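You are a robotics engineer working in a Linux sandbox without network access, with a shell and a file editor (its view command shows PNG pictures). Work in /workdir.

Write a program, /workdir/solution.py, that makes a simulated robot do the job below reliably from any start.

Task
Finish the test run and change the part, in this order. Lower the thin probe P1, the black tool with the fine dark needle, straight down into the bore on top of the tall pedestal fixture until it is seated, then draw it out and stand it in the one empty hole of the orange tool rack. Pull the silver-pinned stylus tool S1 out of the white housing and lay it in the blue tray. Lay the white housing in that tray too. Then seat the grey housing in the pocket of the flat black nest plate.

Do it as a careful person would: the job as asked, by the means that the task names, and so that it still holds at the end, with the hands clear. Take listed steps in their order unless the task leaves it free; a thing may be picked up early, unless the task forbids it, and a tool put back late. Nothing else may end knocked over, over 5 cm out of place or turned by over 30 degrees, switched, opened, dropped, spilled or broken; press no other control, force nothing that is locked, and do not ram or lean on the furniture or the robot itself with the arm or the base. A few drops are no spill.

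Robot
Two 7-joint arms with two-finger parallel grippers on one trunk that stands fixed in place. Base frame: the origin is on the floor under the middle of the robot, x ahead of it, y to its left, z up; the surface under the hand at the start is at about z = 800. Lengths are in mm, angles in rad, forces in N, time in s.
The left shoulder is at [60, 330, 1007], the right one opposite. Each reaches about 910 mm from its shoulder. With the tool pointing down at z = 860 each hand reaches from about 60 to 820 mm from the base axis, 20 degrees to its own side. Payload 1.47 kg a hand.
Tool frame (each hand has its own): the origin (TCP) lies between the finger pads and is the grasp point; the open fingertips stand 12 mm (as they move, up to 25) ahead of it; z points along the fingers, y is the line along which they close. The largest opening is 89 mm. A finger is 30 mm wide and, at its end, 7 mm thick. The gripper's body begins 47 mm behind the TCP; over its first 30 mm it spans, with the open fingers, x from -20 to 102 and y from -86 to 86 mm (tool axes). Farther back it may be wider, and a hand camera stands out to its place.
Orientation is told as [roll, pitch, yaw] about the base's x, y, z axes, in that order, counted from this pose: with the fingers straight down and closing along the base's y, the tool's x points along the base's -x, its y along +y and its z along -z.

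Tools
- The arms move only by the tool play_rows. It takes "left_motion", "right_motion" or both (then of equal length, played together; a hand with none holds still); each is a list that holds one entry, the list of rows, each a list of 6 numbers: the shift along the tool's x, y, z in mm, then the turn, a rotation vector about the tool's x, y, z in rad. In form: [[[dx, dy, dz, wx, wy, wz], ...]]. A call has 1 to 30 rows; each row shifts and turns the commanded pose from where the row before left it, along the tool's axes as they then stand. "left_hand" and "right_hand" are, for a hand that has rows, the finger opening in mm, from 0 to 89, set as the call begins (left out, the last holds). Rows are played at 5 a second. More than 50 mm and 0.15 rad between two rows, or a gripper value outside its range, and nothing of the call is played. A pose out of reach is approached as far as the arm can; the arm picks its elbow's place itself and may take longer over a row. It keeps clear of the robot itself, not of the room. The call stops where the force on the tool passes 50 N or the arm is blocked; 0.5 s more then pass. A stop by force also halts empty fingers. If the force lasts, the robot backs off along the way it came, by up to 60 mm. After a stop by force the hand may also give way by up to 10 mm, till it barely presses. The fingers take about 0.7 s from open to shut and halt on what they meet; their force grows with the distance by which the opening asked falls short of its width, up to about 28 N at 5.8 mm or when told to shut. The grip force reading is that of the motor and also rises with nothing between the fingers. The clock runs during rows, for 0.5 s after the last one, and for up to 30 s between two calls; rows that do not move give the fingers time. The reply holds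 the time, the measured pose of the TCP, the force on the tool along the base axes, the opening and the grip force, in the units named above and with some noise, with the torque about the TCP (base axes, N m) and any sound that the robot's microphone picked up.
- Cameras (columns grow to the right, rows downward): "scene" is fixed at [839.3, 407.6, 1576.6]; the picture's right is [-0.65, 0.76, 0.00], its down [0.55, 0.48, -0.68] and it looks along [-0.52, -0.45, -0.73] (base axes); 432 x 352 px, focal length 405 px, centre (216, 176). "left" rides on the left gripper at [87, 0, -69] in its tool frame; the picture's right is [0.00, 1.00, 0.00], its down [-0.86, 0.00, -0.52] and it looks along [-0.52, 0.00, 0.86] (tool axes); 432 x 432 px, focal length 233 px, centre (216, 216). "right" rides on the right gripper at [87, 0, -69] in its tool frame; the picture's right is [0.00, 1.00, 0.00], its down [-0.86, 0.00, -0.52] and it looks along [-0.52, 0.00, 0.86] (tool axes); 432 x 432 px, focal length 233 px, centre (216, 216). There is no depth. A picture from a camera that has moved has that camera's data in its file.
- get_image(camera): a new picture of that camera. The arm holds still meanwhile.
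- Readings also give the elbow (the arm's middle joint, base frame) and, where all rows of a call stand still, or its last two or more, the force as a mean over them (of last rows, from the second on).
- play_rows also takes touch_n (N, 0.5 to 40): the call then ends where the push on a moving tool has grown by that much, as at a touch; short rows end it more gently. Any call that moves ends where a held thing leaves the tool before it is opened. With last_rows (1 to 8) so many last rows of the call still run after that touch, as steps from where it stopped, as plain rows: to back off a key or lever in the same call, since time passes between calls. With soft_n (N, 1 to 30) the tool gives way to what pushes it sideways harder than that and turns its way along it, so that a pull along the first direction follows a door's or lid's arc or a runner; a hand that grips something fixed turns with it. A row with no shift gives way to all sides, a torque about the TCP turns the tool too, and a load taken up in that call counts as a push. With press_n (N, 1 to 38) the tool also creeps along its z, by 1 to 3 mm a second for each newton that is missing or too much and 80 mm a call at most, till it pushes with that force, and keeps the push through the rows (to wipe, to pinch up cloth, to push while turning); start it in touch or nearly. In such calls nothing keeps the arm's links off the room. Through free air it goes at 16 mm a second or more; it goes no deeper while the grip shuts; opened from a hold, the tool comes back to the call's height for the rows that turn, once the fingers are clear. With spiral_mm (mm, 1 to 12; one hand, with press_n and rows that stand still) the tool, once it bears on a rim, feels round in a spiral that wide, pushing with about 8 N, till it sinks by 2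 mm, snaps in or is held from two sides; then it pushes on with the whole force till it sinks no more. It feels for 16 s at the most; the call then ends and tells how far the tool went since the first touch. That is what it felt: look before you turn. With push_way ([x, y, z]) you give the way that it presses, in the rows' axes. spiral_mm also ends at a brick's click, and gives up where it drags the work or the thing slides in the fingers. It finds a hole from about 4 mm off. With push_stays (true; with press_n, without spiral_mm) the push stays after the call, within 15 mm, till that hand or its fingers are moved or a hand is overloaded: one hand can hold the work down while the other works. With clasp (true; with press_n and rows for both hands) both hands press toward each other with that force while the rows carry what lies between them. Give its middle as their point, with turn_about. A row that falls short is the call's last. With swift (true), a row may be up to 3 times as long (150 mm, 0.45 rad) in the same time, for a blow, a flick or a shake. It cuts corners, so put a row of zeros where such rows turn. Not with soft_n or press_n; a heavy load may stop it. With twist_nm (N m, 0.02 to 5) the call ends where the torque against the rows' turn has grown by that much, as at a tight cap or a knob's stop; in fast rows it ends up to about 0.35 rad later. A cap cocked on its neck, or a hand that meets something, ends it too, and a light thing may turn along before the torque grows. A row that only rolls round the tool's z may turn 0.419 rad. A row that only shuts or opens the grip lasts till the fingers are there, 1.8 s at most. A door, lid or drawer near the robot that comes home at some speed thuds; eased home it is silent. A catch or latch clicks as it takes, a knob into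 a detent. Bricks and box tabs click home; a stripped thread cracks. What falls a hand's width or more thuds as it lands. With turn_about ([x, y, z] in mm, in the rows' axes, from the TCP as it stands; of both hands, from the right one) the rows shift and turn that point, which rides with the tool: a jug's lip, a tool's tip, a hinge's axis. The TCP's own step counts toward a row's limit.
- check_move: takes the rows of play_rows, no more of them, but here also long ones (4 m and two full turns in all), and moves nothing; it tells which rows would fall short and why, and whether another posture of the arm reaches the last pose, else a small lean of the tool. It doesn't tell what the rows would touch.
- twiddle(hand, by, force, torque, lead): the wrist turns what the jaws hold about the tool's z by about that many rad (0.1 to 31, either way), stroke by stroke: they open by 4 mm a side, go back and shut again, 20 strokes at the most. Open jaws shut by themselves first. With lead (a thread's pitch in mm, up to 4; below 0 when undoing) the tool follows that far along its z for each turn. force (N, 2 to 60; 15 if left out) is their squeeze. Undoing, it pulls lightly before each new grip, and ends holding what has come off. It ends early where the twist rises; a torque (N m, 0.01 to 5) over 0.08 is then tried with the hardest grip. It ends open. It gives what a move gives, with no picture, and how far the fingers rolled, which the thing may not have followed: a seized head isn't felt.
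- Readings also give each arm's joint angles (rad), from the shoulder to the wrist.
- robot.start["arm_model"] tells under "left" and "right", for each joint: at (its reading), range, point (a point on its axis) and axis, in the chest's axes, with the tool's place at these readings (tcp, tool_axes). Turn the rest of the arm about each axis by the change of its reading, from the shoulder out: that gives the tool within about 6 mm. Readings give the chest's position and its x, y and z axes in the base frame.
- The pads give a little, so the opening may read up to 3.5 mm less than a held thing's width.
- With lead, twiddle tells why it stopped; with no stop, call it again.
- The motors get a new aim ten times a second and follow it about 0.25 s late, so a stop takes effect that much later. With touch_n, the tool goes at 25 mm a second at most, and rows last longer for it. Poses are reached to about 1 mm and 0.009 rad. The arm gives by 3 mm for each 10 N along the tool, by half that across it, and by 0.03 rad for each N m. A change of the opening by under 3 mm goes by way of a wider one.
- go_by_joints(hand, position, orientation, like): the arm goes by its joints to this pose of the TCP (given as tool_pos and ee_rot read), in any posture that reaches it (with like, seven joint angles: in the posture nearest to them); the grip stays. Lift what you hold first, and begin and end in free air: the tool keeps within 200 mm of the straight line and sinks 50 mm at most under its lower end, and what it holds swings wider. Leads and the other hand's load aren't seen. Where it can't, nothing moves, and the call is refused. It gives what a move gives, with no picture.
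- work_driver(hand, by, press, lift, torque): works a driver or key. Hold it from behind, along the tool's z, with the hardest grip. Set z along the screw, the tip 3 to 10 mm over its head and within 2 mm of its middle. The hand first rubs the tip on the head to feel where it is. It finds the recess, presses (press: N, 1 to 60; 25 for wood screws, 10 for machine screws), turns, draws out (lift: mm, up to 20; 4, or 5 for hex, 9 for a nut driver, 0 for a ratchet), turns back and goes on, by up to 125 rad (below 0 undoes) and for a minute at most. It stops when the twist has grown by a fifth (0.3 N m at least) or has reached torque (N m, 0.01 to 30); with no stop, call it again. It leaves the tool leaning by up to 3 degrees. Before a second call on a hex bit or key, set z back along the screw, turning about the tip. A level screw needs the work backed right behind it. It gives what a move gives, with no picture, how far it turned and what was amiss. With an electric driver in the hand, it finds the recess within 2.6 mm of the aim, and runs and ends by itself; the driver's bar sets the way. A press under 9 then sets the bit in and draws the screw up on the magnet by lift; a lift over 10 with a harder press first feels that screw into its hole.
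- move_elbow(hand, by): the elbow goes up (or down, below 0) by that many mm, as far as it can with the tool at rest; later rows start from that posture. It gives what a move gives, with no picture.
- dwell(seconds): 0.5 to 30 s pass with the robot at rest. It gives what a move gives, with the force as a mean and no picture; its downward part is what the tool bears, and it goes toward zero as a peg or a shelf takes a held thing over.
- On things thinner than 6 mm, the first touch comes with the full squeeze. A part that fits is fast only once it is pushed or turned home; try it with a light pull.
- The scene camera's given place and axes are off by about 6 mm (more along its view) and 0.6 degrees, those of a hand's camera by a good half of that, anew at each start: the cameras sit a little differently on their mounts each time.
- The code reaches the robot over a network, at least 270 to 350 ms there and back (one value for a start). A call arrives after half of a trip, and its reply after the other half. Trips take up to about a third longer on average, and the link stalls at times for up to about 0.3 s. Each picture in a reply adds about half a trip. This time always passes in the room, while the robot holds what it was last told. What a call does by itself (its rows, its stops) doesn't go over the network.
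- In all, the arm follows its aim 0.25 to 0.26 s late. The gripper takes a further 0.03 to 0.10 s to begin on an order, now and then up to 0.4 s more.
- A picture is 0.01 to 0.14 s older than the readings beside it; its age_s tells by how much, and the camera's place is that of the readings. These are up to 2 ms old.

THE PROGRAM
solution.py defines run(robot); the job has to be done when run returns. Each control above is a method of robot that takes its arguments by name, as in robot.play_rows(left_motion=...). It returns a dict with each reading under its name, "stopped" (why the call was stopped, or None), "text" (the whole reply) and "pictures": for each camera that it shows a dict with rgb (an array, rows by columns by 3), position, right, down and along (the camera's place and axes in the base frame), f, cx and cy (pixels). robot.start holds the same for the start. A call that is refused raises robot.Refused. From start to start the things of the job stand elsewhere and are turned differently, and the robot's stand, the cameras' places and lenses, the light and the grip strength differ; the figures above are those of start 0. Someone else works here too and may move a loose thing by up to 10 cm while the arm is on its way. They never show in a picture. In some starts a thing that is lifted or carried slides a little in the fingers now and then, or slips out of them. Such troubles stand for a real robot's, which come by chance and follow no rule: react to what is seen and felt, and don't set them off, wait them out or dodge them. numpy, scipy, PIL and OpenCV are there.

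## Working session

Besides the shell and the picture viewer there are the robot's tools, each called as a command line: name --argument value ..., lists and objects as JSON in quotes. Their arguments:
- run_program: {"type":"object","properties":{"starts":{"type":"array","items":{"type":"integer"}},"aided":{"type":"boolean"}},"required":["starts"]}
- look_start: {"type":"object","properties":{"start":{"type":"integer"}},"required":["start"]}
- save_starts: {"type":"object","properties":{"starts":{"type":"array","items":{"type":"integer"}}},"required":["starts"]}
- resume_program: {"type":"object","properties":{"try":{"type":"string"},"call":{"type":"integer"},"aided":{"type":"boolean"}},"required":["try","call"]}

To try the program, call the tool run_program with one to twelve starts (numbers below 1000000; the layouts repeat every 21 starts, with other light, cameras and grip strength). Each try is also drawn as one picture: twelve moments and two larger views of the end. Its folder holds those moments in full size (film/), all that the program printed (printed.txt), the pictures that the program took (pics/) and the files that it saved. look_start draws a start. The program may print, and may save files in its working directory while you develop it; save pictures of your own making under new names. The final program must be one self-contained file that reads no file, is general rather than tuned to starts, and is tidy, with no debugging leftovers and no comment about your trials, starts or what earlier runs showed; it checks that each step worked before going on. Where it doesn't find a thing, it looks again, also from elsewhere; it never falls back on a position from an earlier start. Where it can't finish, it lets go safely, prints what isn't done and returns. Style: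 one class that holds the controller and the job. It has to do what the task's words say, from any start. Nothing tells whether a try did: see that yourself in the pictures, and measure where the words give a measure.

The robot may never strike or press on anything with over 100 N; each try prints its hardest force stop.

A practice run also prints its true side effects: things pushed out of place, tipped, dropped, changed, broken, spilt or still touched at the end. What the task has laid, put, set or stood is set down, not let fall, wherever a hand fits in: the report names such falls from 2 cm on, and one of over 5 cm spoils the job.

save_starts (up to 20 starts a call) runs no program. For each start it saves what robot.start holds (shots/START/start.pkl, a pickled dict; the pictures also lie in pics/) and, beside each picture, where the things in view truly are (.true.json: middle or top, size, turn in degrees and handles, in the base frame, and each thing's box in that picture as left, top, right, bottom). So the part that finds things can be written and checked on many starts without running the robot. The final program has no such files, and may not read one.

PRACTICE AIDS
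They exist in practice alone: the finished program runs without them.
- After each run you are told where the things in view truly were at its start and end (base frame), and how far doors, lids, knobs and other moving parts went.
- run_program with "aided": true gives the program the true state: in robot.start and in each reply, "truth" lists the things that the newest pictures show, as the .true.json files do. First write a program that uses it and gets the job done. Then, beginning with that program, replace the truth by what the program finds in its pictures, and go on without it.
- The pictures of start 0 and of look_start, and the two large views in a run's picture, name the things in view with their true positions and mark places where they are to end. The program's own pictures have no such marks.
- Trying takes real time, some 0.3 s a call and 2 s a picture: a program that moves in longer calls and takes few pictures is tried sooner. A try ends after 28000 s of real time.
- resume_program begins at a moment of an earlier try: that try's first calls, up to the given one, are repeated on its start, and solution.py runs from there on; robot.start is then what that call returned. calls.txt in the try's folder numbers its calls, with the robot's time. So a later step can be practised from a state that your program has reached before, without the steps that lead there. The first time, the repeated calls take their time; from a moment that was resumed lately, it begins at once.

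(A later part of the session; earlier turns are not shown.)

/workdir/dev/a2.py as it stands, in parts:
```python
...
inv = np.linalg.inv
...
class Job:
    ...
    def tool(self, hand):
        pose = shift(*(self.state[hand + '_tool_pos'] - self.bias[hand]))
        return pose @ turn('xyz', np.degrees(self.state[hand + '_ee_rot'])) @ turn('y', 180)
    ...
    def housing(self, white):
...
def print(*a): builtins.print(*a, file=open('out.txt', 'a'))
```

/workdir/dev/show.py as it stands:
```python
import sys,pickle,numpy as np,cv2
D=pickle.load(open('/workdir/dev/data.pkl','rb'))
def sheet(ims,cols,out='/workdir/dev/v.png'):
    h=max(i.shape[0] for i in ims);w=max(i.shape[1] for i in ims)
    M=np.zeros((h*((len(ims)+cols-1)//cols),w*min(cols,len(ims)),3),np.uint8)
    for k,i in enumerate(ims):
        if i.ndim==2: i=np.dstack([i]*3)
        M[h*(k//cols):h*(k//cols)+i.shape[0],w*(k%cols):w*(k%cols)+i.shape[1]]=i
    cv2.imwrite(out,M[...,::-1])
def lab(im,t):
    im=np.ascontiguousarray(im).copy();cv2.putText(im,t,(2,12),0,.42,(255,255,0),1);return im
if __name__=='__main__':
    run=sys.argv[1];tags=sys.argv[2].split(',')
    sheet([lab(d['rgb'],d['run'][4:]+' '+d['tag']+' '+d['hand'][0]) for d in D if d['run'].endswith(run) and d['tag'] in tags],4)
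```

View /workdir/dev/v.png

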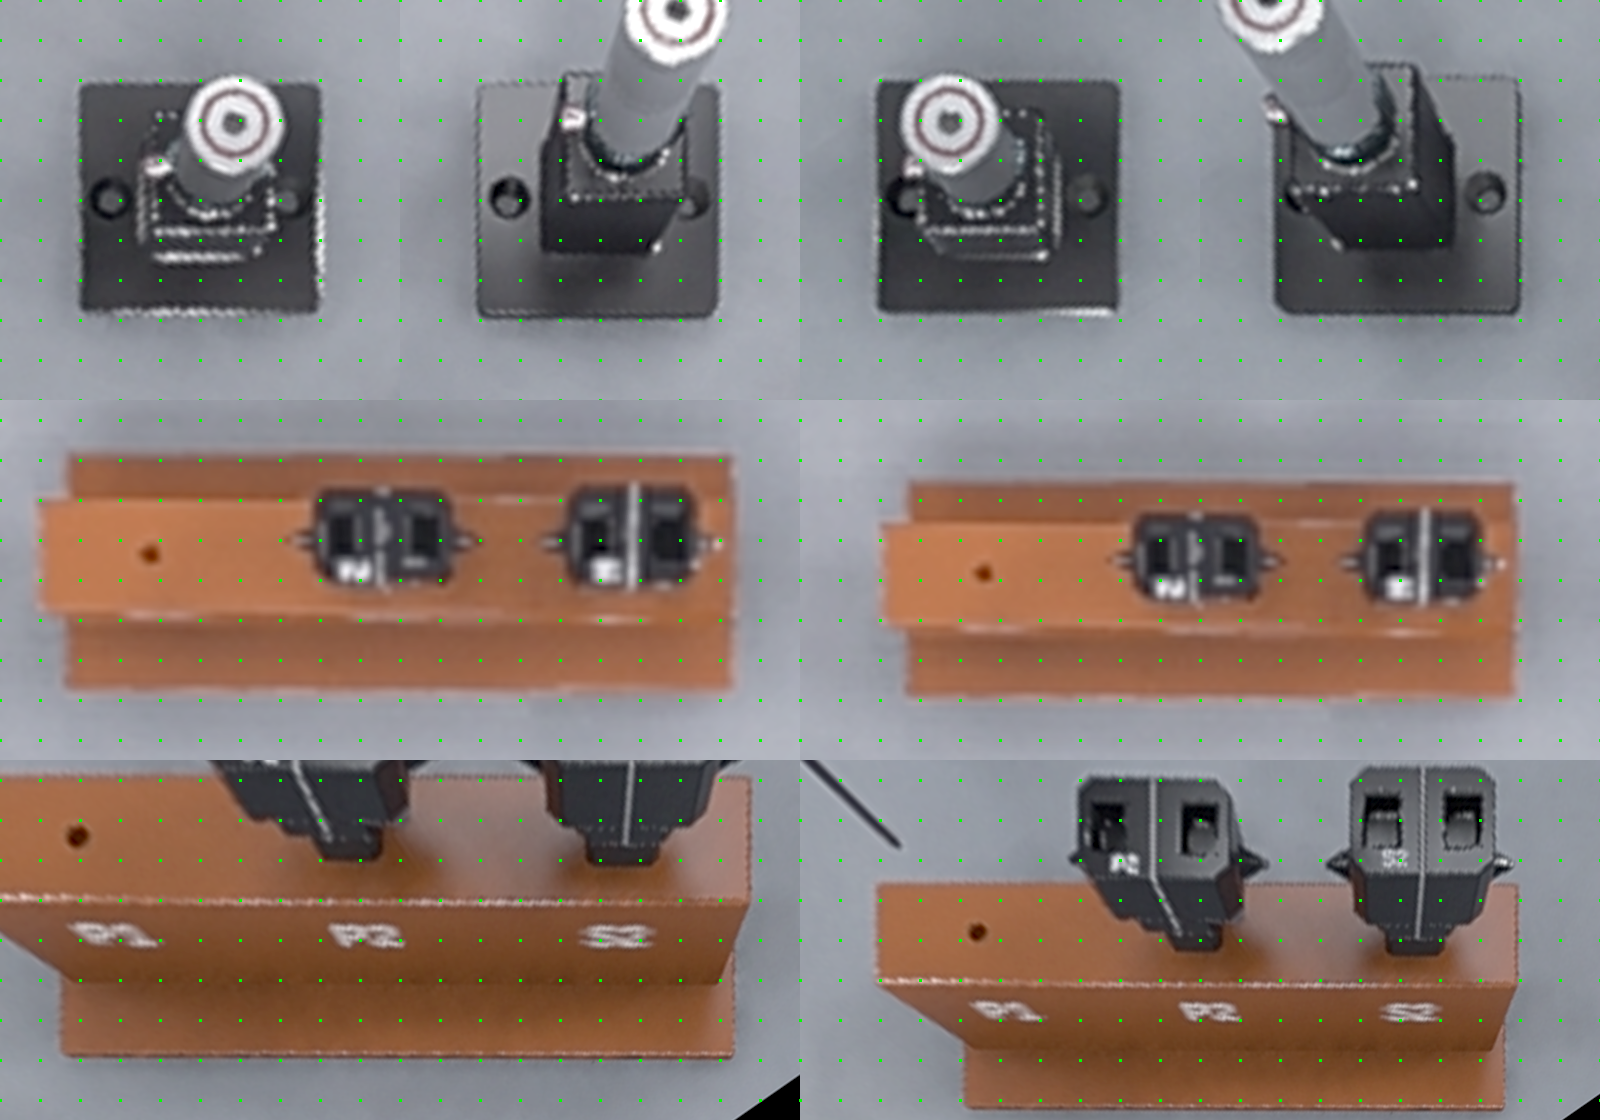

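```bash
cd /workdir; cat > src/00_head.py <<'E'
"""Finish the test run with probe P1, clear the nest plate and seat the grey housing.

Poses are 4x4 matrices in the base frame; lengths are in mm and angles in degrees.
The frame of the probe and of the stylus lies between the two side cones, with z along the pin
and y along the cones. Every other thing's frame lies in the middle of its underside, with x
along it and z up. A grasp is the pose of a thing in the frame of the hand that holds it.
"""
from itertools import product
from types import SimpleNamespace

import cv2
import numpy as np
from numpy.linalg import inv, norm
from scipy import ndimage
from scipy.optimize import least_squares, minimize
from scipy.spatial.transform import Rotation


def shift(x=0.0, y=0.0, z=0.0):
    pose = np.eye(4)
    pose[:3, 3] = x, y, z
    return pose


def spin(rotation_vector):
    pose = np.eye(4)
    pose[:3, :3] = cv2.Rodrigues(np.array(rotation_vector, float))[0]
    return pose


def turn(axis, degrees):
    return spin(np.eye(3)["xyz".index(axis)] * np.radians(degrees))


def about(point, rotation):
    return shift(*point) @ rotation @ shift(*np.negative(point))


def nudge(values):
    """The pose for three shifts followed by three small turns."""
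    return shift(*values[:3]) @ spin(np.radians(values[3:6]))


def twist(pose):
    return Rotation.from_matrix(pose[:3, :3]).as_rotvec()


def apply(pose, points):
    return np.asarray(points, float) @ pose[:3, :3].T + pose[:3, 3]


def heading(vector):
    return np.degrees(np.arctan2(vector[1], vector[0]))


def apart(a, b):
    return norm(a[:3, 3] - b[:3, 3])


def askew(a, b):
    return np.degrees(norm(twist(inv(a) @ b)))


def climb(score, steps):
    """The values near zero with the highest score, sought with these first steps."""
    simplex = np.vstack([np.zeros(len(steps)), np.diag(steps)])
    options = {"initial_simplex": simplex, "xatol": 0.03, "fatol": 0.01}
    return minimize(lambda values: -score(values), simplex[0], method="Nelder-Mead", options=options).x


def box(*spans):
    """The corners of a box; a single number spans both ways from zero."""
    return np.array(list(product(*[(-s, s) if np.isscalar(s) else s for s in spans])), float)


def tool_head(half_width, half_shoulder):
    """The convex parts of a tool's black head: block, cones, shoulder and neck."""
    return [np.vstack([box(10, 11.5, (-9, 3)), box(7, 14.5, (-9, 3))]),
            np.vstack([box(2.5, 14.5, 2.5), box(0.3, half_width, 0.3)]),
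            box(9, half_shoulder, (3, 7.5)),
            box(6.2, 6.2, (7.5, 20))]


def fingertip(opening):
    """How far the fingertips stand ahead of the TCP."""
    return np.sqrt(55 ** 2 - (opening / 2 - 9) ** 2) - 30


def hand_parts(opening):
    """The boxes that make up a hand: palm, body, camera and the two fingers with their links."""
    parts = [box(28, 52, (-75, -47)), box((-56, 38), 52, (-150, -75)), box((70, 112), 14, (-100, -62))]
    for side, (wide, thick, back, front) in product(
            (-1, 1), ((15, 7, 11, 0), (15, 14, 42, 11), (12, 30, 56, 42), (12, 48, 85, 56))):
        across = side * (opening / 2 + np.array([0, thick]))
        parts.append(box(wide, across, fingertip(opening) - np.array([back, front])))
    return parts


def camera_pose(picture):
    pose = shift(*picture["position"])
    pose[:3, :3] = np.transpose([picture["right"], picture["down"], picture["along"]])
    return pose


def project(view, points):
    seen = (np.asarray(points) - view.pose[:3, 3]) @ view.pose[:3, :3]
    return view.focal * seen[..., :2] / np.maximum(seen[..., 2:], 1) + view.centre


def sample(image, pixels):
    return ndimage.map_coordinates(image, [pixels[..., 1], pixels[..., 0]], order=1)


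def silhouette(view, parts, pose):
    """The pixels covered by those convex parts that lie wholly before the camera."""
    mask = np.zeros(view.size, np.uint8)
    for part in parts:
        if apply(inv(view.pose) @ pose, part)[:, 2].min() > 10:
            pixels = np.round(project(view, apply(pose, part))).astype(np.int32)
            cv2.fillConvexPoly(mask, cv2.convexHull(pixels), 1)
    return mask


def outline(view, parts, pose):
    """Points of a thing along its outline in a view, and the outline's outward normals there."""
    points, normals = [], []
    for part in parts:
        pixels = project(view, apply(pose, part))
        hull = cv2.convexHull(pixels.astype(np.float32), returnPoints=False).ravel()
        for a, b in zip(hull, np.roll(hull, -1)):
            edge = pixels[b] - pixels[a]
            count = min(int(norm(edge) / 1.5), 60)
            points.append(part[a] + np.outer((np.arange(count) + 0.5) / max(count, 1), part[b] - part[a]))
            normals.append(np.tile([edge[1], -edge[0]], (count, 1)) / max(norm(edge), 1))
    points, normals = np.vstack(points), np.vstack(normals)
    outer = sample(silhouette(view, parts, pose), project(view, apply(pose, points)) + 1.7 * normals) == 0
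    return points[outer], normals[outer]


def blur(image, width):
    return cv2.GaussianBlur(image.astype(np.float32), (0, 0), width)


HANDS = ("right", "left")
SIDE = {"right": -1, "left": 1}
MOUNT = shift(86.7, 0, -69.1) @ turn("y", -31.1) @ turn("z", 90)
STILL = [0.0] * 6

TABLE = 800.0
FREE_AIR = 900.0
PIN_TIP = {"probe": 55.0, "stylus": 60.0}
CONE_SPAN = {"probe": 41.2, "stylus": 39.2}
BORE_TOP, RACK_TOP, RACK_PITCH = 82.0, 40.0, 54.0
TRAY_FLOOR, POCKET_FLOOR, NEST_TOP, HOUSING_TOP = 3.5, 7.0, 9.0, 14.5
HOUSING_HOLE = np.array([16.0, 5.0, HOUSING_TOP - 1])

SHAPES = {
    "probe": tool_head(20.6, 14) + [box(1, 1, (20, PIN_TIP["probe"]))],
    "stylus": tool_head(19.6, 9) + [box(2, 2, (20, PIN_TIP["stylus"]))],
    "pedestal": [box(30, 29, (0, 5)), box(14, 14, (5, 44)), box(9, 9, (44, BORE_TOP))],
    "rack": [box(83.5, 29.5, (0, 4)), box(80, 12.5, (4, RACK_TOP))],
    "rack tools": [box((-21, 75), 10, (RACK_TOP, 73))],
    "tray": [box(85, 35, (0, TRAY_FLOOR)), box((-85, -80), 35, (0, 14)), box((80, 85), 35, (0, 14)),
             box(85, (-35, -30), (0, 14)), box(85, (30, 35), (0, 14))],
    "nest": [box(36, 26, (0, NEST_TOP))],
    "white housing": [box(31, 20, (0, HOUSING_TOP))],
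    "grey housing": [box(31, 20, (0, HOUSING_TOP))],
}

# For each thing: the parts that stand out in a picture, the tone in which they do,
# the least step of that tone at their outline, and the range of that tone inside it.
LOOKS = {
    "probe": (SHAPES["probe"], "dark", 0.2, (0.35, 1)),
    "stylus": (SHAPES["stylus"][:-1], "dark", 0.2, (0.35, 1)),
    "pedestal": (SHAPES["pedestal"][:-1], "dark", 0.2, (0.25, 1)),
    "nest": (SHAPES["nest"], "dark", 0.2, (-9, 1)),
    "rack": (SHAPES["rack"], "orange", 0.2, (0.25, 9)),
    "tray": ([box(84, 34, (0, 14))], "blue", 0.08, (0.1, 9)),
    "white housing": ([box(31, 20, (HOUSING_TOP,))], "light", 0.15, (1.3, 9)),
    "grey housing": ([box(31, 20, (HOUSING_TOP,))], "light", 0.06, (0.8, 1.7)),
}
E
cat > src/30_vision.py <<'E'

    # ---- Seeing

    def look(self, hand):
        """A picture of this hand's camera, as tones relative to the table's colour."""
        picture = self.robot.get_image(camera=hand)["pictures"][hand]
        view = SimpleNamespace(
            hand=hand, size=picture["rgb"].shape[:2], focal=picture["f"],
            centre=np.array([picture["cx"], picture["cy"]]) - 0.5,
            pose=self.camera_offset[hand] @ camera_pose(picture) @ self.mount_error[hand])
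        own_hand = silhouette(view, self.hand_and_load(hand), self.tool(hand))
        view.clear = 1 - cv2.dilate(own_hand, np.ones((9, 9)))
        colours = picture["rgb"].astype(np.float32) + 4
        colours /= np.median(colours[view.clear > 0], axis=0)
        red, green, blue = np.moveaxis(colours, 2, 0)
        view.tones = {"light": colours.mean(2), "dark": 1 - colours.max(2), "orange": red - blue,
                      "blue": blue - red, "red": np.log(red / np.sqrt(green * blue))}
        return view

    def unhidden(self, name, view):
        """The pixels where neither the hand nor a known thing of like tone can be taken for this thing."""
        alike = {"dark": ("probe", "stylus", "pedestal", "nest", "rack tools"),
                 "light": ("white housing", "grey housing")}.get(LOOKS[name][1], ())
        clear = view.clear.copy()
        for other in set(alike) & set(self.things) - {name}:
            clear[cv2.dilate(silhouette(view, SHAPES[other], self.things[other]), None) > 0] = 0
        return clear

    def fit(self, name, view, pose):
        """Slide and turn a thing on its level till its outline fits the view. Gives (quality, pose)."""
        parts, tone, step, (least, most) = LOOKS[name]
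        clear = self.unhidden(name, view)

        def moved(values):
            return shift(*values[:2]) @ about(pose[:3, 3], turn("z", values[2])) @ pose

        def contrast(values):
            pixels = project(view, apply(moved(values), points))
            return (sample(image, pixels - gap * normals) - sample(image, pixels + gap * normals)) / step

        for gap in (4.0, 2.0, 1.2):
            points, normals = outline(view, parts, pose)
            seen = sample(clear, project(view, apply(pose, points)) + gap * normals) > 0
            if seen.sum() < max(20, 0.5 * len(seen)):
                return 0.0, pose
            points, normals, image = points[seen], normals[seen], blur(view.tones[tone], gap / 2.5)
            pose = moved(climb(lambda values: np.arcsinh(contrast(values)).mean(), [gap, gap, 2 * gap]))
        inside = view.tones[tone][silhouette(view, parts, pose) > 0]
        if not (inside.size and least < np.median(inside) < most):
            return 0.0, pose
        return np.clip(contrast(np.zeros(3)), 0, 1).mean() * seen.mean() ** 0.25, pose

    def search(self, name, view, rest):
        """The likeliest poses of a thing in a view; rest gives its height and which side is up."""
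        parts, tone, step, _ = LOOKS[name]
        cell = 2.5
        x, y = np.meshgrid(np.arange(120, 950, cell), view.pose[1, 3] + np.arange(-400, 400, cell))
        level = apply(rest, parts[0])[:, 2].mean()
        pixels = project(view, np.dstack([x, y, np.full_like(x, level)]))
        plan = sample(blur(view.tones[tone], 0.7), pixels)
        edges = np.tanh(4 * (blur(plan, 0.6) - blur(plan, 2)) / step)
        edges *= cv2.erode(sample(self.unhidden(name, view), pixels), np.ones((3, 3)))
        half = int(np.abs(np.vstack(parts)).max() * 1.2 / cell) + 6
        above = SimpleNamespace(pose=shift(z=level - 1e5), focal=1e5 / cell, centre=half, size=(2 * half + 1,) * 2)
        yaws = np.arange(0, 360 if name in PIN_TIP else 180, 10)
        scores = []
        for yaw in yaws:
            shape = silhouette(above, parts, turn("z", yaw) @ rest)
            scores.append(cv2.filter2D(edges, -1, blur(shape, 0.6) - blur(shape, 2)))
        best, which = np.max(scores, axis=0), np.argmax(scores, axis=0)
        peaks = sorted(zip(*np.nonzero((best == ndimage.maximum_filter(best, 15)) & (best > 1))), key=best.item)
        return [shift(x[peak], y[peak]) @ turn("z", yaws[which[peak]]) @ rest for peak in peaks[-4:]]

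    def spot(self, view, point, tone, radius, width, reach):
        """Find a level ring (or, with radius 0, a dot) within reach of a point. Gives (quality, middle)."""
        cell, half = 0.2, radius + 2.2 * width
        steps = np.arange(-round((reach + half) / cell), round((reach + half) / cell) + 1) * cell
        x, y = np.meshgrid(steps, steps)
        plan = sample(view.tones[tone], project(view, point + np.dstack([x, y, 0 * x])))
        margin = round(reach / cell)
        pattern = np.exp(-((np.hypot(x, y)[margin:-margin, margin:-margin] - radius) / width) ** 2)
        scores = cv2.matchTemplate(plan, pattern.astype(np.float32), cv2.TM_CCOEFF_NORMED)
        _, quality, _, place = cv2.minMaxLoc(scores)
        return quality, point + np.append((np.array(place) - margin) * cell, 0)
E
cat > dev/vis.py <<'E'
import sys,time; sys.path.insert(0,'/workdir/dev')
from show import *
np.set_printoptions(suppress=True,precision=2,linewidth=220)
exec(open('/workdir/src/00_head.py').read()+'\nclass Job:\n'+open('/workdir/src/30_vision.py').read())
def truth_poses(truth):
    o={}
    for t in truth:
        n=t['name']
        if 'centre' not in t or 'yaw' not in t: continue
        c=np.array(t['centre']);f=t['foot_top_z'][0]
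        m={'tool rack':'rack','parts tray':'tray','pedestal fixture':'pedestal','nest plate':'nest'}
        if n in m: o[m[n]]=shift(c[0],c[1],800)@turn('z',t['yaw'])
        if n=='reader housing': o.setdefault('housings',[]).append(shift(c[0],c[1],f)@turn('z',t['yaw']))
        if n=='thin probe tool' and t['tilt']>80 and f<805: o['probe']=shift(*c)@turn('z',t['yaw']-90)@turn('y',90)@shift(z=-23) if t['tilt']<100 else shift(c[0],c[1],809)@turn('z',t['yaw']+90)
        if n=='stylus tool' and t['tilt']<10 and 841<c[2]<846: o['stylus']=shift(*c)@turn('z',t['yaw']+90)@turn('y',180)@shift(z=-26)
        if n=='stylus tool' and 80<t['tilt']<100 and f<806: o['stylus']=shift(*c)@turn('z',t['yaw']-90)@turn('y',90)@shift(z=-26)
    if 'rack' in o: o['rack tools']=o['rack']
    return o
def setup(d):
    j=Job();h=d['hand'];P=d['pose']
    pic=dict(rgb=d['rgb'],f=232.9,cx=216,cy=216,position=P[:3,3],right=P[:3,0],down=P[:3,1],along=P[:3,2])
    j.robot=SimpleNamespace(get_image=lambda camera:{'pictures':{h:pic}})
    off=shift(*(d['state'][h+'_tool_pos']-d['tool'][:3,3]))
    j.camera_offset={h:off};j.mount_error={h:np.eye(4)};j.tool=lambda h:off@d['tool'];j.hand_and_load=lambda h:hand_parts(d['state'][h+'_width']);j.things={}
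    v=j.look(h);v.rgb=d['rgb'];return j,v
def draw(v,items,scale=1,crop=None):
    im=cv2.resize(v.rgb,None,fx=scale,fy=scale,interpolation=cv2.INTER_CUBIC)
    e=cv2.resize(v.clear,None,fx=scale,fy=scale);im[e!=cv2.erode(e,None)]=(0,120,255)
    for n,p in items:
        for u in project(v,apply(p,outline(v,LOOKS[n][0],p)[0])): cv2.circle(im,tuple(int(a) for a in ((u+.5)*scale)),0,(255,0,0))
    if crop:
        c=((project(v,apply(items[0][1],np.vstack(LOOKS[items[0][0]][0])).mean(0))+.5)*scale).astype(int);im=cv2.getRectSubPix(im,(crop,crop),(float(c[0]),float(c[1])))
    return im
def err(n,p,t):
    per=90 if n=='pedestal' else 360 if n in PIN_TIP and abs(t[2,2])<.5 else 180
    k=2 if per==360 else 0
    return np.r_[(p-t)[:2,3],(heading(p[:3,k])-heading(t[:3,k])+per/2)%per-per/2]
E
cat > dev/t3.py <<'E'
from vis import *
rng=np.random.default_rng(0);ims=[]
for tag,n in (('probe_hover','probe'),('stylus_top','stylus'),('stylus_laid','stylus'),('stylus_laid','tray'),('white_top','white housing'),('white_top','nest'),('white_hover','white housing'),('white_laid','white housing'),('grey_top','grey housing'),('grey_hover','grey housing'),('grey_over','nest'),('grey_laid','grey housing'),('grey_laid','nest'),('hover_left','rack'),('hover_pede','pedestal')):
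    R=[]
    for d in D:
        if d['tag']!=tag: continue
        j,v=setup(d);T=truth_poses(d['truth']);H=T.pop('housings',[])
        if 'hous' in n: T[n]=min(H,key=lambda p:norm((p-d['tool'])[:2,3]))
        if n not in T: continue
        t=T[n];j.things=T
        q,p=j.fit(n,v,shift(*rng.normal(0,2,2))@about(t[:3,3],turn('z',rng.normal(0,3)))@t)
        R.append(np.r_[q,err(n,p,t),np.median(v.tones[LOOKS[n][1]][silhouette(v,LOOKS[n][0],p)>0])])
        if len(R)==2: ims.append(lab(draw(v,[(n,p)],3,340),tag))
    R=np.array(R);print(tag,n,'q',np.sort(R[:,0])[:4],'mean',np.median(R[:,1:4],0),'max',np.abs(R[:,1:4]).max(0),'tone',R[:,4].min().round(2),R[:,4].max().round(2))
sheet(ims,5)
E
cd dev; time python t3.py
```

```text
probe_hover probe q [0.87 0.91 0.91 0.92] mean [-0.29  0.36 -0.13] max [0.46 0.75 0.56] tone 0.63 0.72
stylus_top stylus q [0. 0. 0. 0.] mean [-1.27  0.21  1.18] max [2.99 2.92 5.88] tone 0.48 0.64
stylus_laid stylus q [0.41 0.51 0.56 0.56] mean [-0.06  2.4   1.69] max [ 3.59 10.56 20.29] tone 0.71 0.75
stylus_laid tray q [0.94 0.94 0.94 0.94] mean [-0.03  0.32 -0.1 ] max [0.51 0.6  0.48] tone 0.16 0.17
white_top white housing q [0.8  0.97 0.98 0.99] mean [-0.39  0.11  0.03] max [0.9  0.48 0.53] tone 1.5 1.71
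white_top nest q [0.4  0.65 0.65 0.68] mean [ 0.3   1.14 -0.37] max [ 0.8  19.91  1.37] tone -0.71 -0.4
white_hover white housing q [0.49 0.95 0.95 0.95] mean [0.75 0.07 0.01] max [0.94 8.3  0.6 ] tone 1.55 1.71
white_laid white housing q [0.96 0.97 0.97 0.98] mean [ 0.46  0.12 -0.13] max [0.92 0.44 0.28] tone 1.62 1.76
grey_top grey housing q [0.   0.   0.69 0.95] mean [-0.3   0.11  0.09] max [6.06 0.75 0.47] tone 1.11 1.75
grey_hover grey housing q [0.94 0.95 0.95 0.95] mean [-0.19  0.03  0.06] max [0.51 0.67 0.6 ] tone 1.11 1.27
grey_over nest q [0.87 0.9  0.92 0.92] mean [ 0.17  0.17 -0.08] max [0.82 0.63 0.64] tone 0.09 0.72
grey_laid grey housing q [0.73 0.96 0.97 0.97] mean [-0.14  0.07  0.18] max [0.65 0.68 0.86] tone 1.09 1.26
grey_laid nest q [0.46 0.47 0.6  0.67] mean [ 1.97  3.85 -0.02] max [5.23 6.7  1.05] tone -0.21 0.36
hover_left rack q [0.71 0.73 0.74 0.75] mean [0.   0.58 0.07] max [0.3  0.94 0.21] tone 0.46 0.49
hover_pede pedestal q [0.7  0.7  0.73 0.74] mean [ 0.21  0.13 -0.19] max [0.38 0.37 0.45] tone 0.43 0.48
real	0m8.685s
user	0m8.356s
sys	0m0.446s
```

View /workdir/dev/v.png

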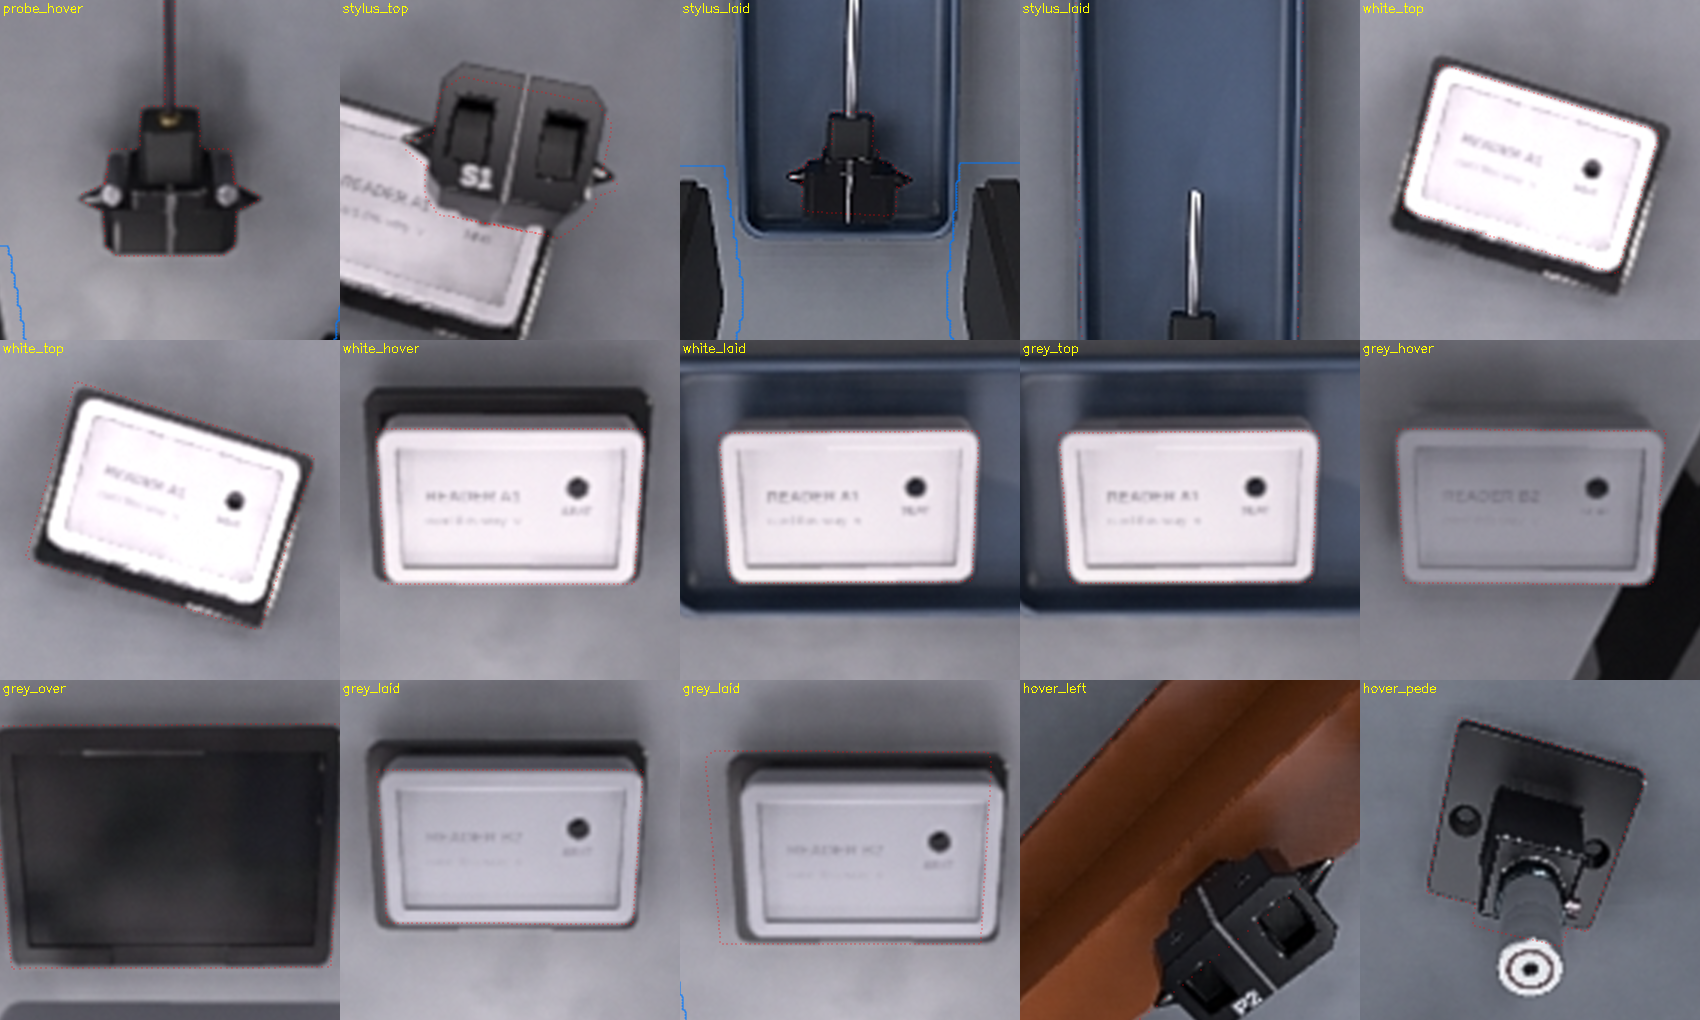

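```bash
cd /workdir; python - <<'E'
s=open('src/30_vision.py').read()
a=s.index("        clear = self.unhidden(name, view)\n\n        def moved");b=s.index("    def search")
s=s[:a]+'''        clear, image = self.unhidden(name, view), blur(view.tones[tone], 0.6)

        def moved(x, y, yaw):
            return shift(x, y) @ about(pose[:3, 3], turn("z", yaw)) @ pose

        def contrast(places, gap):
            pixels = project(view, places)
            return (sample(image, pixels - gap * normals) - sample(image, pixels + gap * normals)) / step

        for coarse in (True, False):
            points, normals = outline(view, parts, pose)
            seen = sample(clear, project(view, apply(pose, points)) + normals) > 0
            if seen.sum() < max(20, 0.5 * len(seen)):
                return 0.0, pose
            points, normals = points[seen], normals[seen]
            if coarse:
                slides, yaws = np.array(list(product(*[np.arange(-9, 10, 1.5)] * 2, [0]))), np.arange(-9, 10, 3)
                places = np.array([apply(moved(0, 0, yaw), points) + slides[:, None] for yaw in yaws])
                scores = np.clip(contrast(places, 1.6), 0, 1).mean(2)
                yaw, slide = np.unravel_index(scores.argmax(), scores.shape)
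                pose = moved(*slides[slide, :2], yaws[yaw])
        pose = moved(*climb(lambda values: np.arcsinh(contrast(apply(moved(*values), points), 1)).mean(), [1, 1, 2]))
        inside = image[silhouette(view, parts, pose) > 0]
        if not (inside.size and least < np.median(inside) < most):
            return 0.0, pose
        return np.clip(contrast(apply(pose, points), 1.3), 0, 1).mean() * seen.mean() ** 0.25, pose

'''+s[b:]
open('src/30_vision.py','w').write(s)
E
cd dev; time python t3.py
cat > t4.py <<'E'
from vis import *
import collections
ims=[];R=collections.defaultdict(list)
rests={'probe':shift(z=810)@turn('y',90),'white housing':shift(z=807)}
for d in D:
    if d['tag'] not in ('near','far'): continue
    j,v=setup(d);T=truth_poses(sum([e['truth'] for e in D if e['run']==d['run'] and e['tag'] in('near','far') and e is not d],[])+d['truth']);H=T.pop('housings',[])
    for p in H: T['white housing' if p[2,3]>805 else 'grey housing']=p
    for n in ('pedestal','rack','tray','white housing','grey housing','probe'):
        j.things={k:T[k] for k in T if k!=n} if n in('probe','grey housing') else {}
        F=[j.fit(n,v,p) for p in j.search(n,v,rests.get(n,shift(z=800)))]
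        good=[(q,p) for q,p in F if apart(p,T[n])<6 and abs(err(n,p,T[n])[2])<15];bad=[(q,p) for q,p in F if not(apart(p,T[n])<6 and abs(err(n,p,T[n])[2])<15)]
        R[n].append((max([q for q,_ in good],default=0),max([q for q,_ in bad],default=0)))
        if n=='pedestal': R['ring'].append([max([j.spot(v,apply(p,(0,0,82)),'red',5.2,1.1,6)[0] for q,p in X],default=0) for X in (good,bad)])
        if bad and max(q for q,_ in bad)>.6: q,p=max(bad,key=lambda a:a[0]);ims.append(lab(draw(v,[(n,p)],2,200),'%s %.2f'%(n,q)))
for n,r in R.items():
    r=np.array(r).reshape(-1,4,2);print(n,'\n true',r[...,0].max(1),'\n false',r[...,1].max(1),'\n per view',np.median(r[...,0],0))
sheet(ims[:32],8)
E
time python t4.py
```

```text
probe_hover probe q [0.88 0.91 0.92 0.92] mean [-0.32  0.31 -0.07] max [0.48 0.75 0.57] tone 0.63 0.72
stylus_top stylus q [0. 0. 0. 0.] mean [-0.88 -0.13  1.18] max [2.99 2.92 5.88] tone 0.48 0.64
stylus_laid stylus q [0.54 0.55 0.56 0.56] mean [-0.04  2.47  2.14] max [0.81 2.92 4.14] tone 0.7 0.75
stylus_laid tray q [0.95 0.95 0.95 0.96] mean [ 0.    0.38 -0.06] max [0.49 0.66 0.48] tone 0.16 0.17
white_top white housing q [0.79 0.98 0.99 0.99] mean [-0.34  0.13  0.08] max [0.9  0.45 0.46] tone 1.5 1.71
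white_top nest q [0.66 0.76 0.77 0.78] mean [ 0.15  1.46 -0.71] max [0.79 2.08 1.51] tone -0.73 -0.4
white_hover white housing q [0.77 0.96 0.96 0.96] mean [ 0.64 -0.01  0.11] max [1.06 0.54 0.55] tone 1.55 1.71
white_laid white housing q [0.97 0.98 0.98 0.99] mean [ 0.44  0.09 -0.03] max [1.03 0.42 0.2 ] tone 1.62 1.76
grey_top grey housing q [0.   0.   0.95 0.96] mean [-0.27 -0.02  0.05] max [0.74 0.65 0.49] tone 1.11 1.75
grey_hover grey housing q [0.95 0.95 0.95 0.95] mean [-0.17  0.11  0.09] max [0.57 0.78 0.66] tone 1.11 1.27
grey_over nest q [0.89 0.92 0.93 0.94] mean [0.22 0.2  0.04] max [0.9  0.65 0.66] tone 0.09 0.72
grey_laid grey housing q [0.73 0.97 0.97 0.97] mean [-0.    0.09  0.18] max [0.57 0.72 0.83] tone 1.09 1.27
grey_laid nest q [0.57 0.69 0.7  0.74] mean [-0.13 -0.12  0.19] max [2.   0.93 1.22] tone -0.24 0.37
hover_left rack q [0.71 0.73 0.74 0.76] mean [0.03 0.6  0.08] max [0.32 1.06 0.18] tone 0.46 0.49
hover_pede pedestal q [0.71 0.71 0.74 0.75] mean [ 0.21  0.08 -0.18] max [0.38 0.34 0.48] tone 0.43 0.48
pedestal 
 true [0.88 0.9  0.91 0.89 0.9  0.87 0.89 0.92 0.88 0.87 0.93 0.86] 
 false [0.58 0.62 0.63 0.59 0.72 0.59 0.62 0.63 0.62 0.62 0.62 0.7 ] 
 per view [0.84 0.   0.86 0.88]
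ring 
 true [0.77 0.83 0.82 0.81 0.72 0.81 0.83 0.81 0.83 0.85 0.85 0.76] 
 false [0.33 0.39 0.4  0.37 0.33 0.34 0.38 0.41 0.38 0.37 0.41 0.31] 
 per view [0.62 0.   0.72 0.81]
rack 
 true [1.   0.99 1.   1.   1.   1.   1.   1.   1.   1.   1.   1.  ] 
 false [0.61 0.63 0.   0.18 0.   0.54 0.63 0.64 0.58 0.57 0.6  0.  ] 
 per view [1.   0.   0.77 0.  ]
tray 
 true [1.   1.   1.   1.   1.   1.   1.   0.99 1.   1.   0.99 1.  ] 
 false [0.65 0.   0.45 0.   0.63 0.46 0.   0.   0.57 0.54 0.   0.63] 
 per view [0.84 1.   0.   0.99]
white housing 
 true [1.   1.   1.   1.   0.96 1.   1.   1.   1.   1.   1.   0.95] 
 false [0.   0.   0.   0.   0.   0.85 0.   0.97 0.95 0.   0.   0.  ] 
 per view [0.   1.   0.99 0.92]
grey housing 
 true [1.   1.   1.   1.   1.   0.87 1.   1.   1.   1.   0.   1.  ] 
 false [0.64 0.71 0.7  0.7  0.61 0.71 0.72 0.69 0.63 0.66 0.7  0.66] 
 per view [1. 1. 0. 0.]
probe 
 true [0.76 0.74 0.84 0.8  0.9  0.83 0.9  0.85 0.88 0.79 0.87 0.81] 
 false [0.64 0.67 0.65 0.67 0.64 0.61 0.66 0.69 0.65 0.67 0.65 0.65] 
 per view [0.   0.   0.79 0.74]
real	0m11.675s
user	0m10.554s
sys	0m1.276s

real	1m24.815s
user	1m23.993s
sys	0m1.024s
```

View /workdir/dev/v.png

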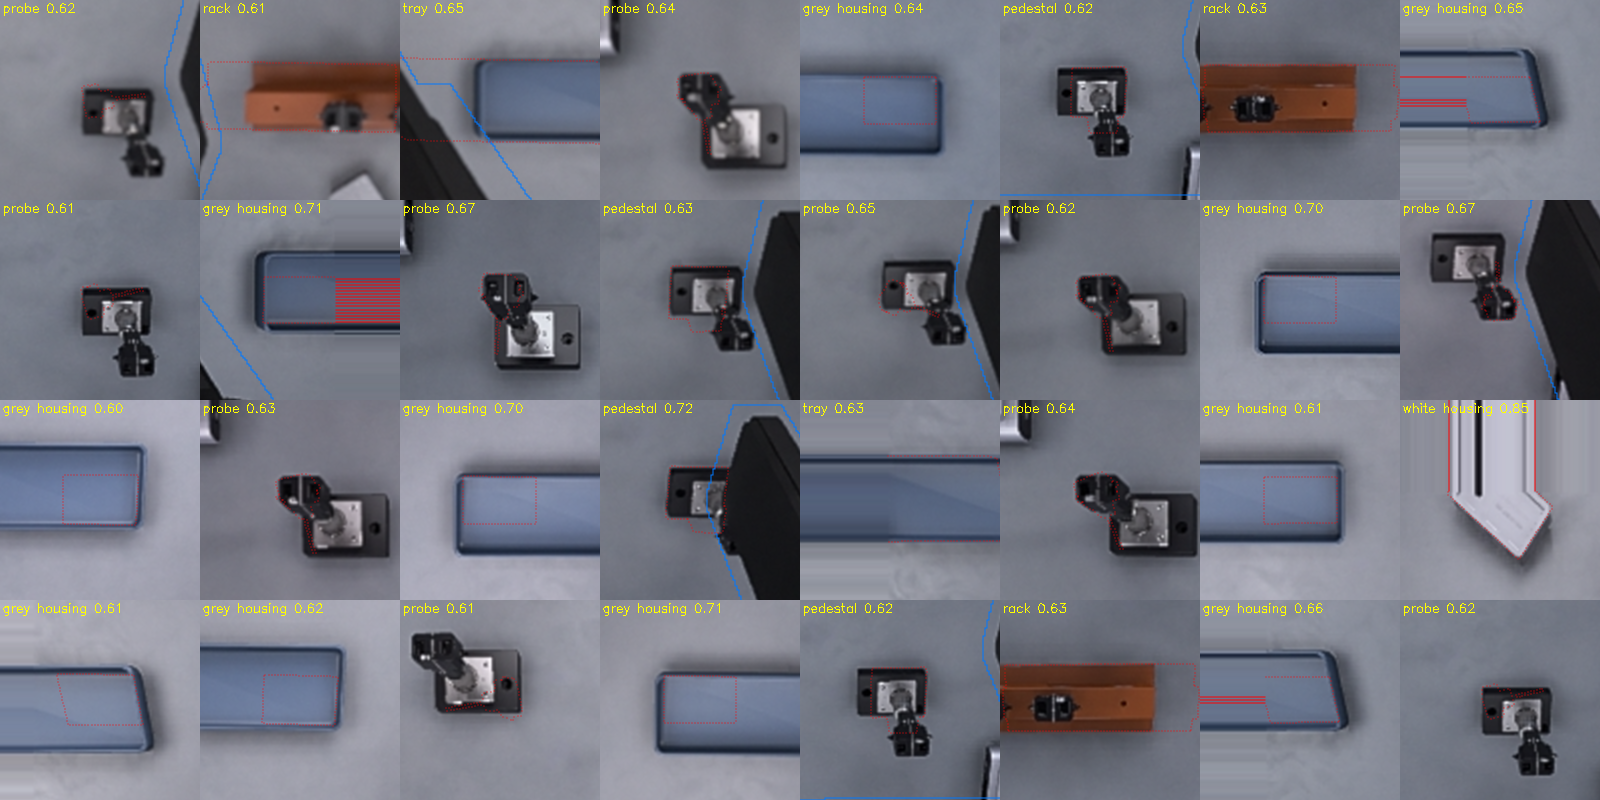

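```bash
cd /workdir/dev; cat > t5.py <<'E'
from vis import *
ims=[]
def rect(v,pose,s=.15):
    Y,Z=np.meshgrid(np.arange(-27,27,s),np.arange(-17,33,s))
    uv=project(v,apply(pose,np.dstack([0*Y,Y,Z]))).astype(np.float32)
    im=cv2.remap(v.rgb,uv[...,0],uv[...,1],cv2.INTER_CUBIC);im=(255*(im/255)**.55).astype(np.uint8)
    im[(np.abs((Y+2.5)%5-2.5)<s*.8)&(np.abs((Z+2.5)%5-2.5)<s*.8)]=(0,255,0)
    c=apply(inv(pose),v.pose[:3,3])
    for p in outline(v,LOOKS['stylus'][0],pose)[0]:
        u=c+(p-c)*c[0]/(c[0]-p[0]);cv2.circle(im,(int((u[1]+27)/s),int((u[2]+17)/s)),1,(255,0,0))
    return lab(im,str(c.round()))
for tag in ('stylus_grip','stylus_hover','stylus_laid'):
  for d in [d for d in D if d['tag']==tag][:4]:
    j,v=setup(d);T=truth_poses(d['truth']);ims.append(rect(v,T['stylus']))
sheet(ims,4)
E
python t5.py
```

```text
(no output)
```

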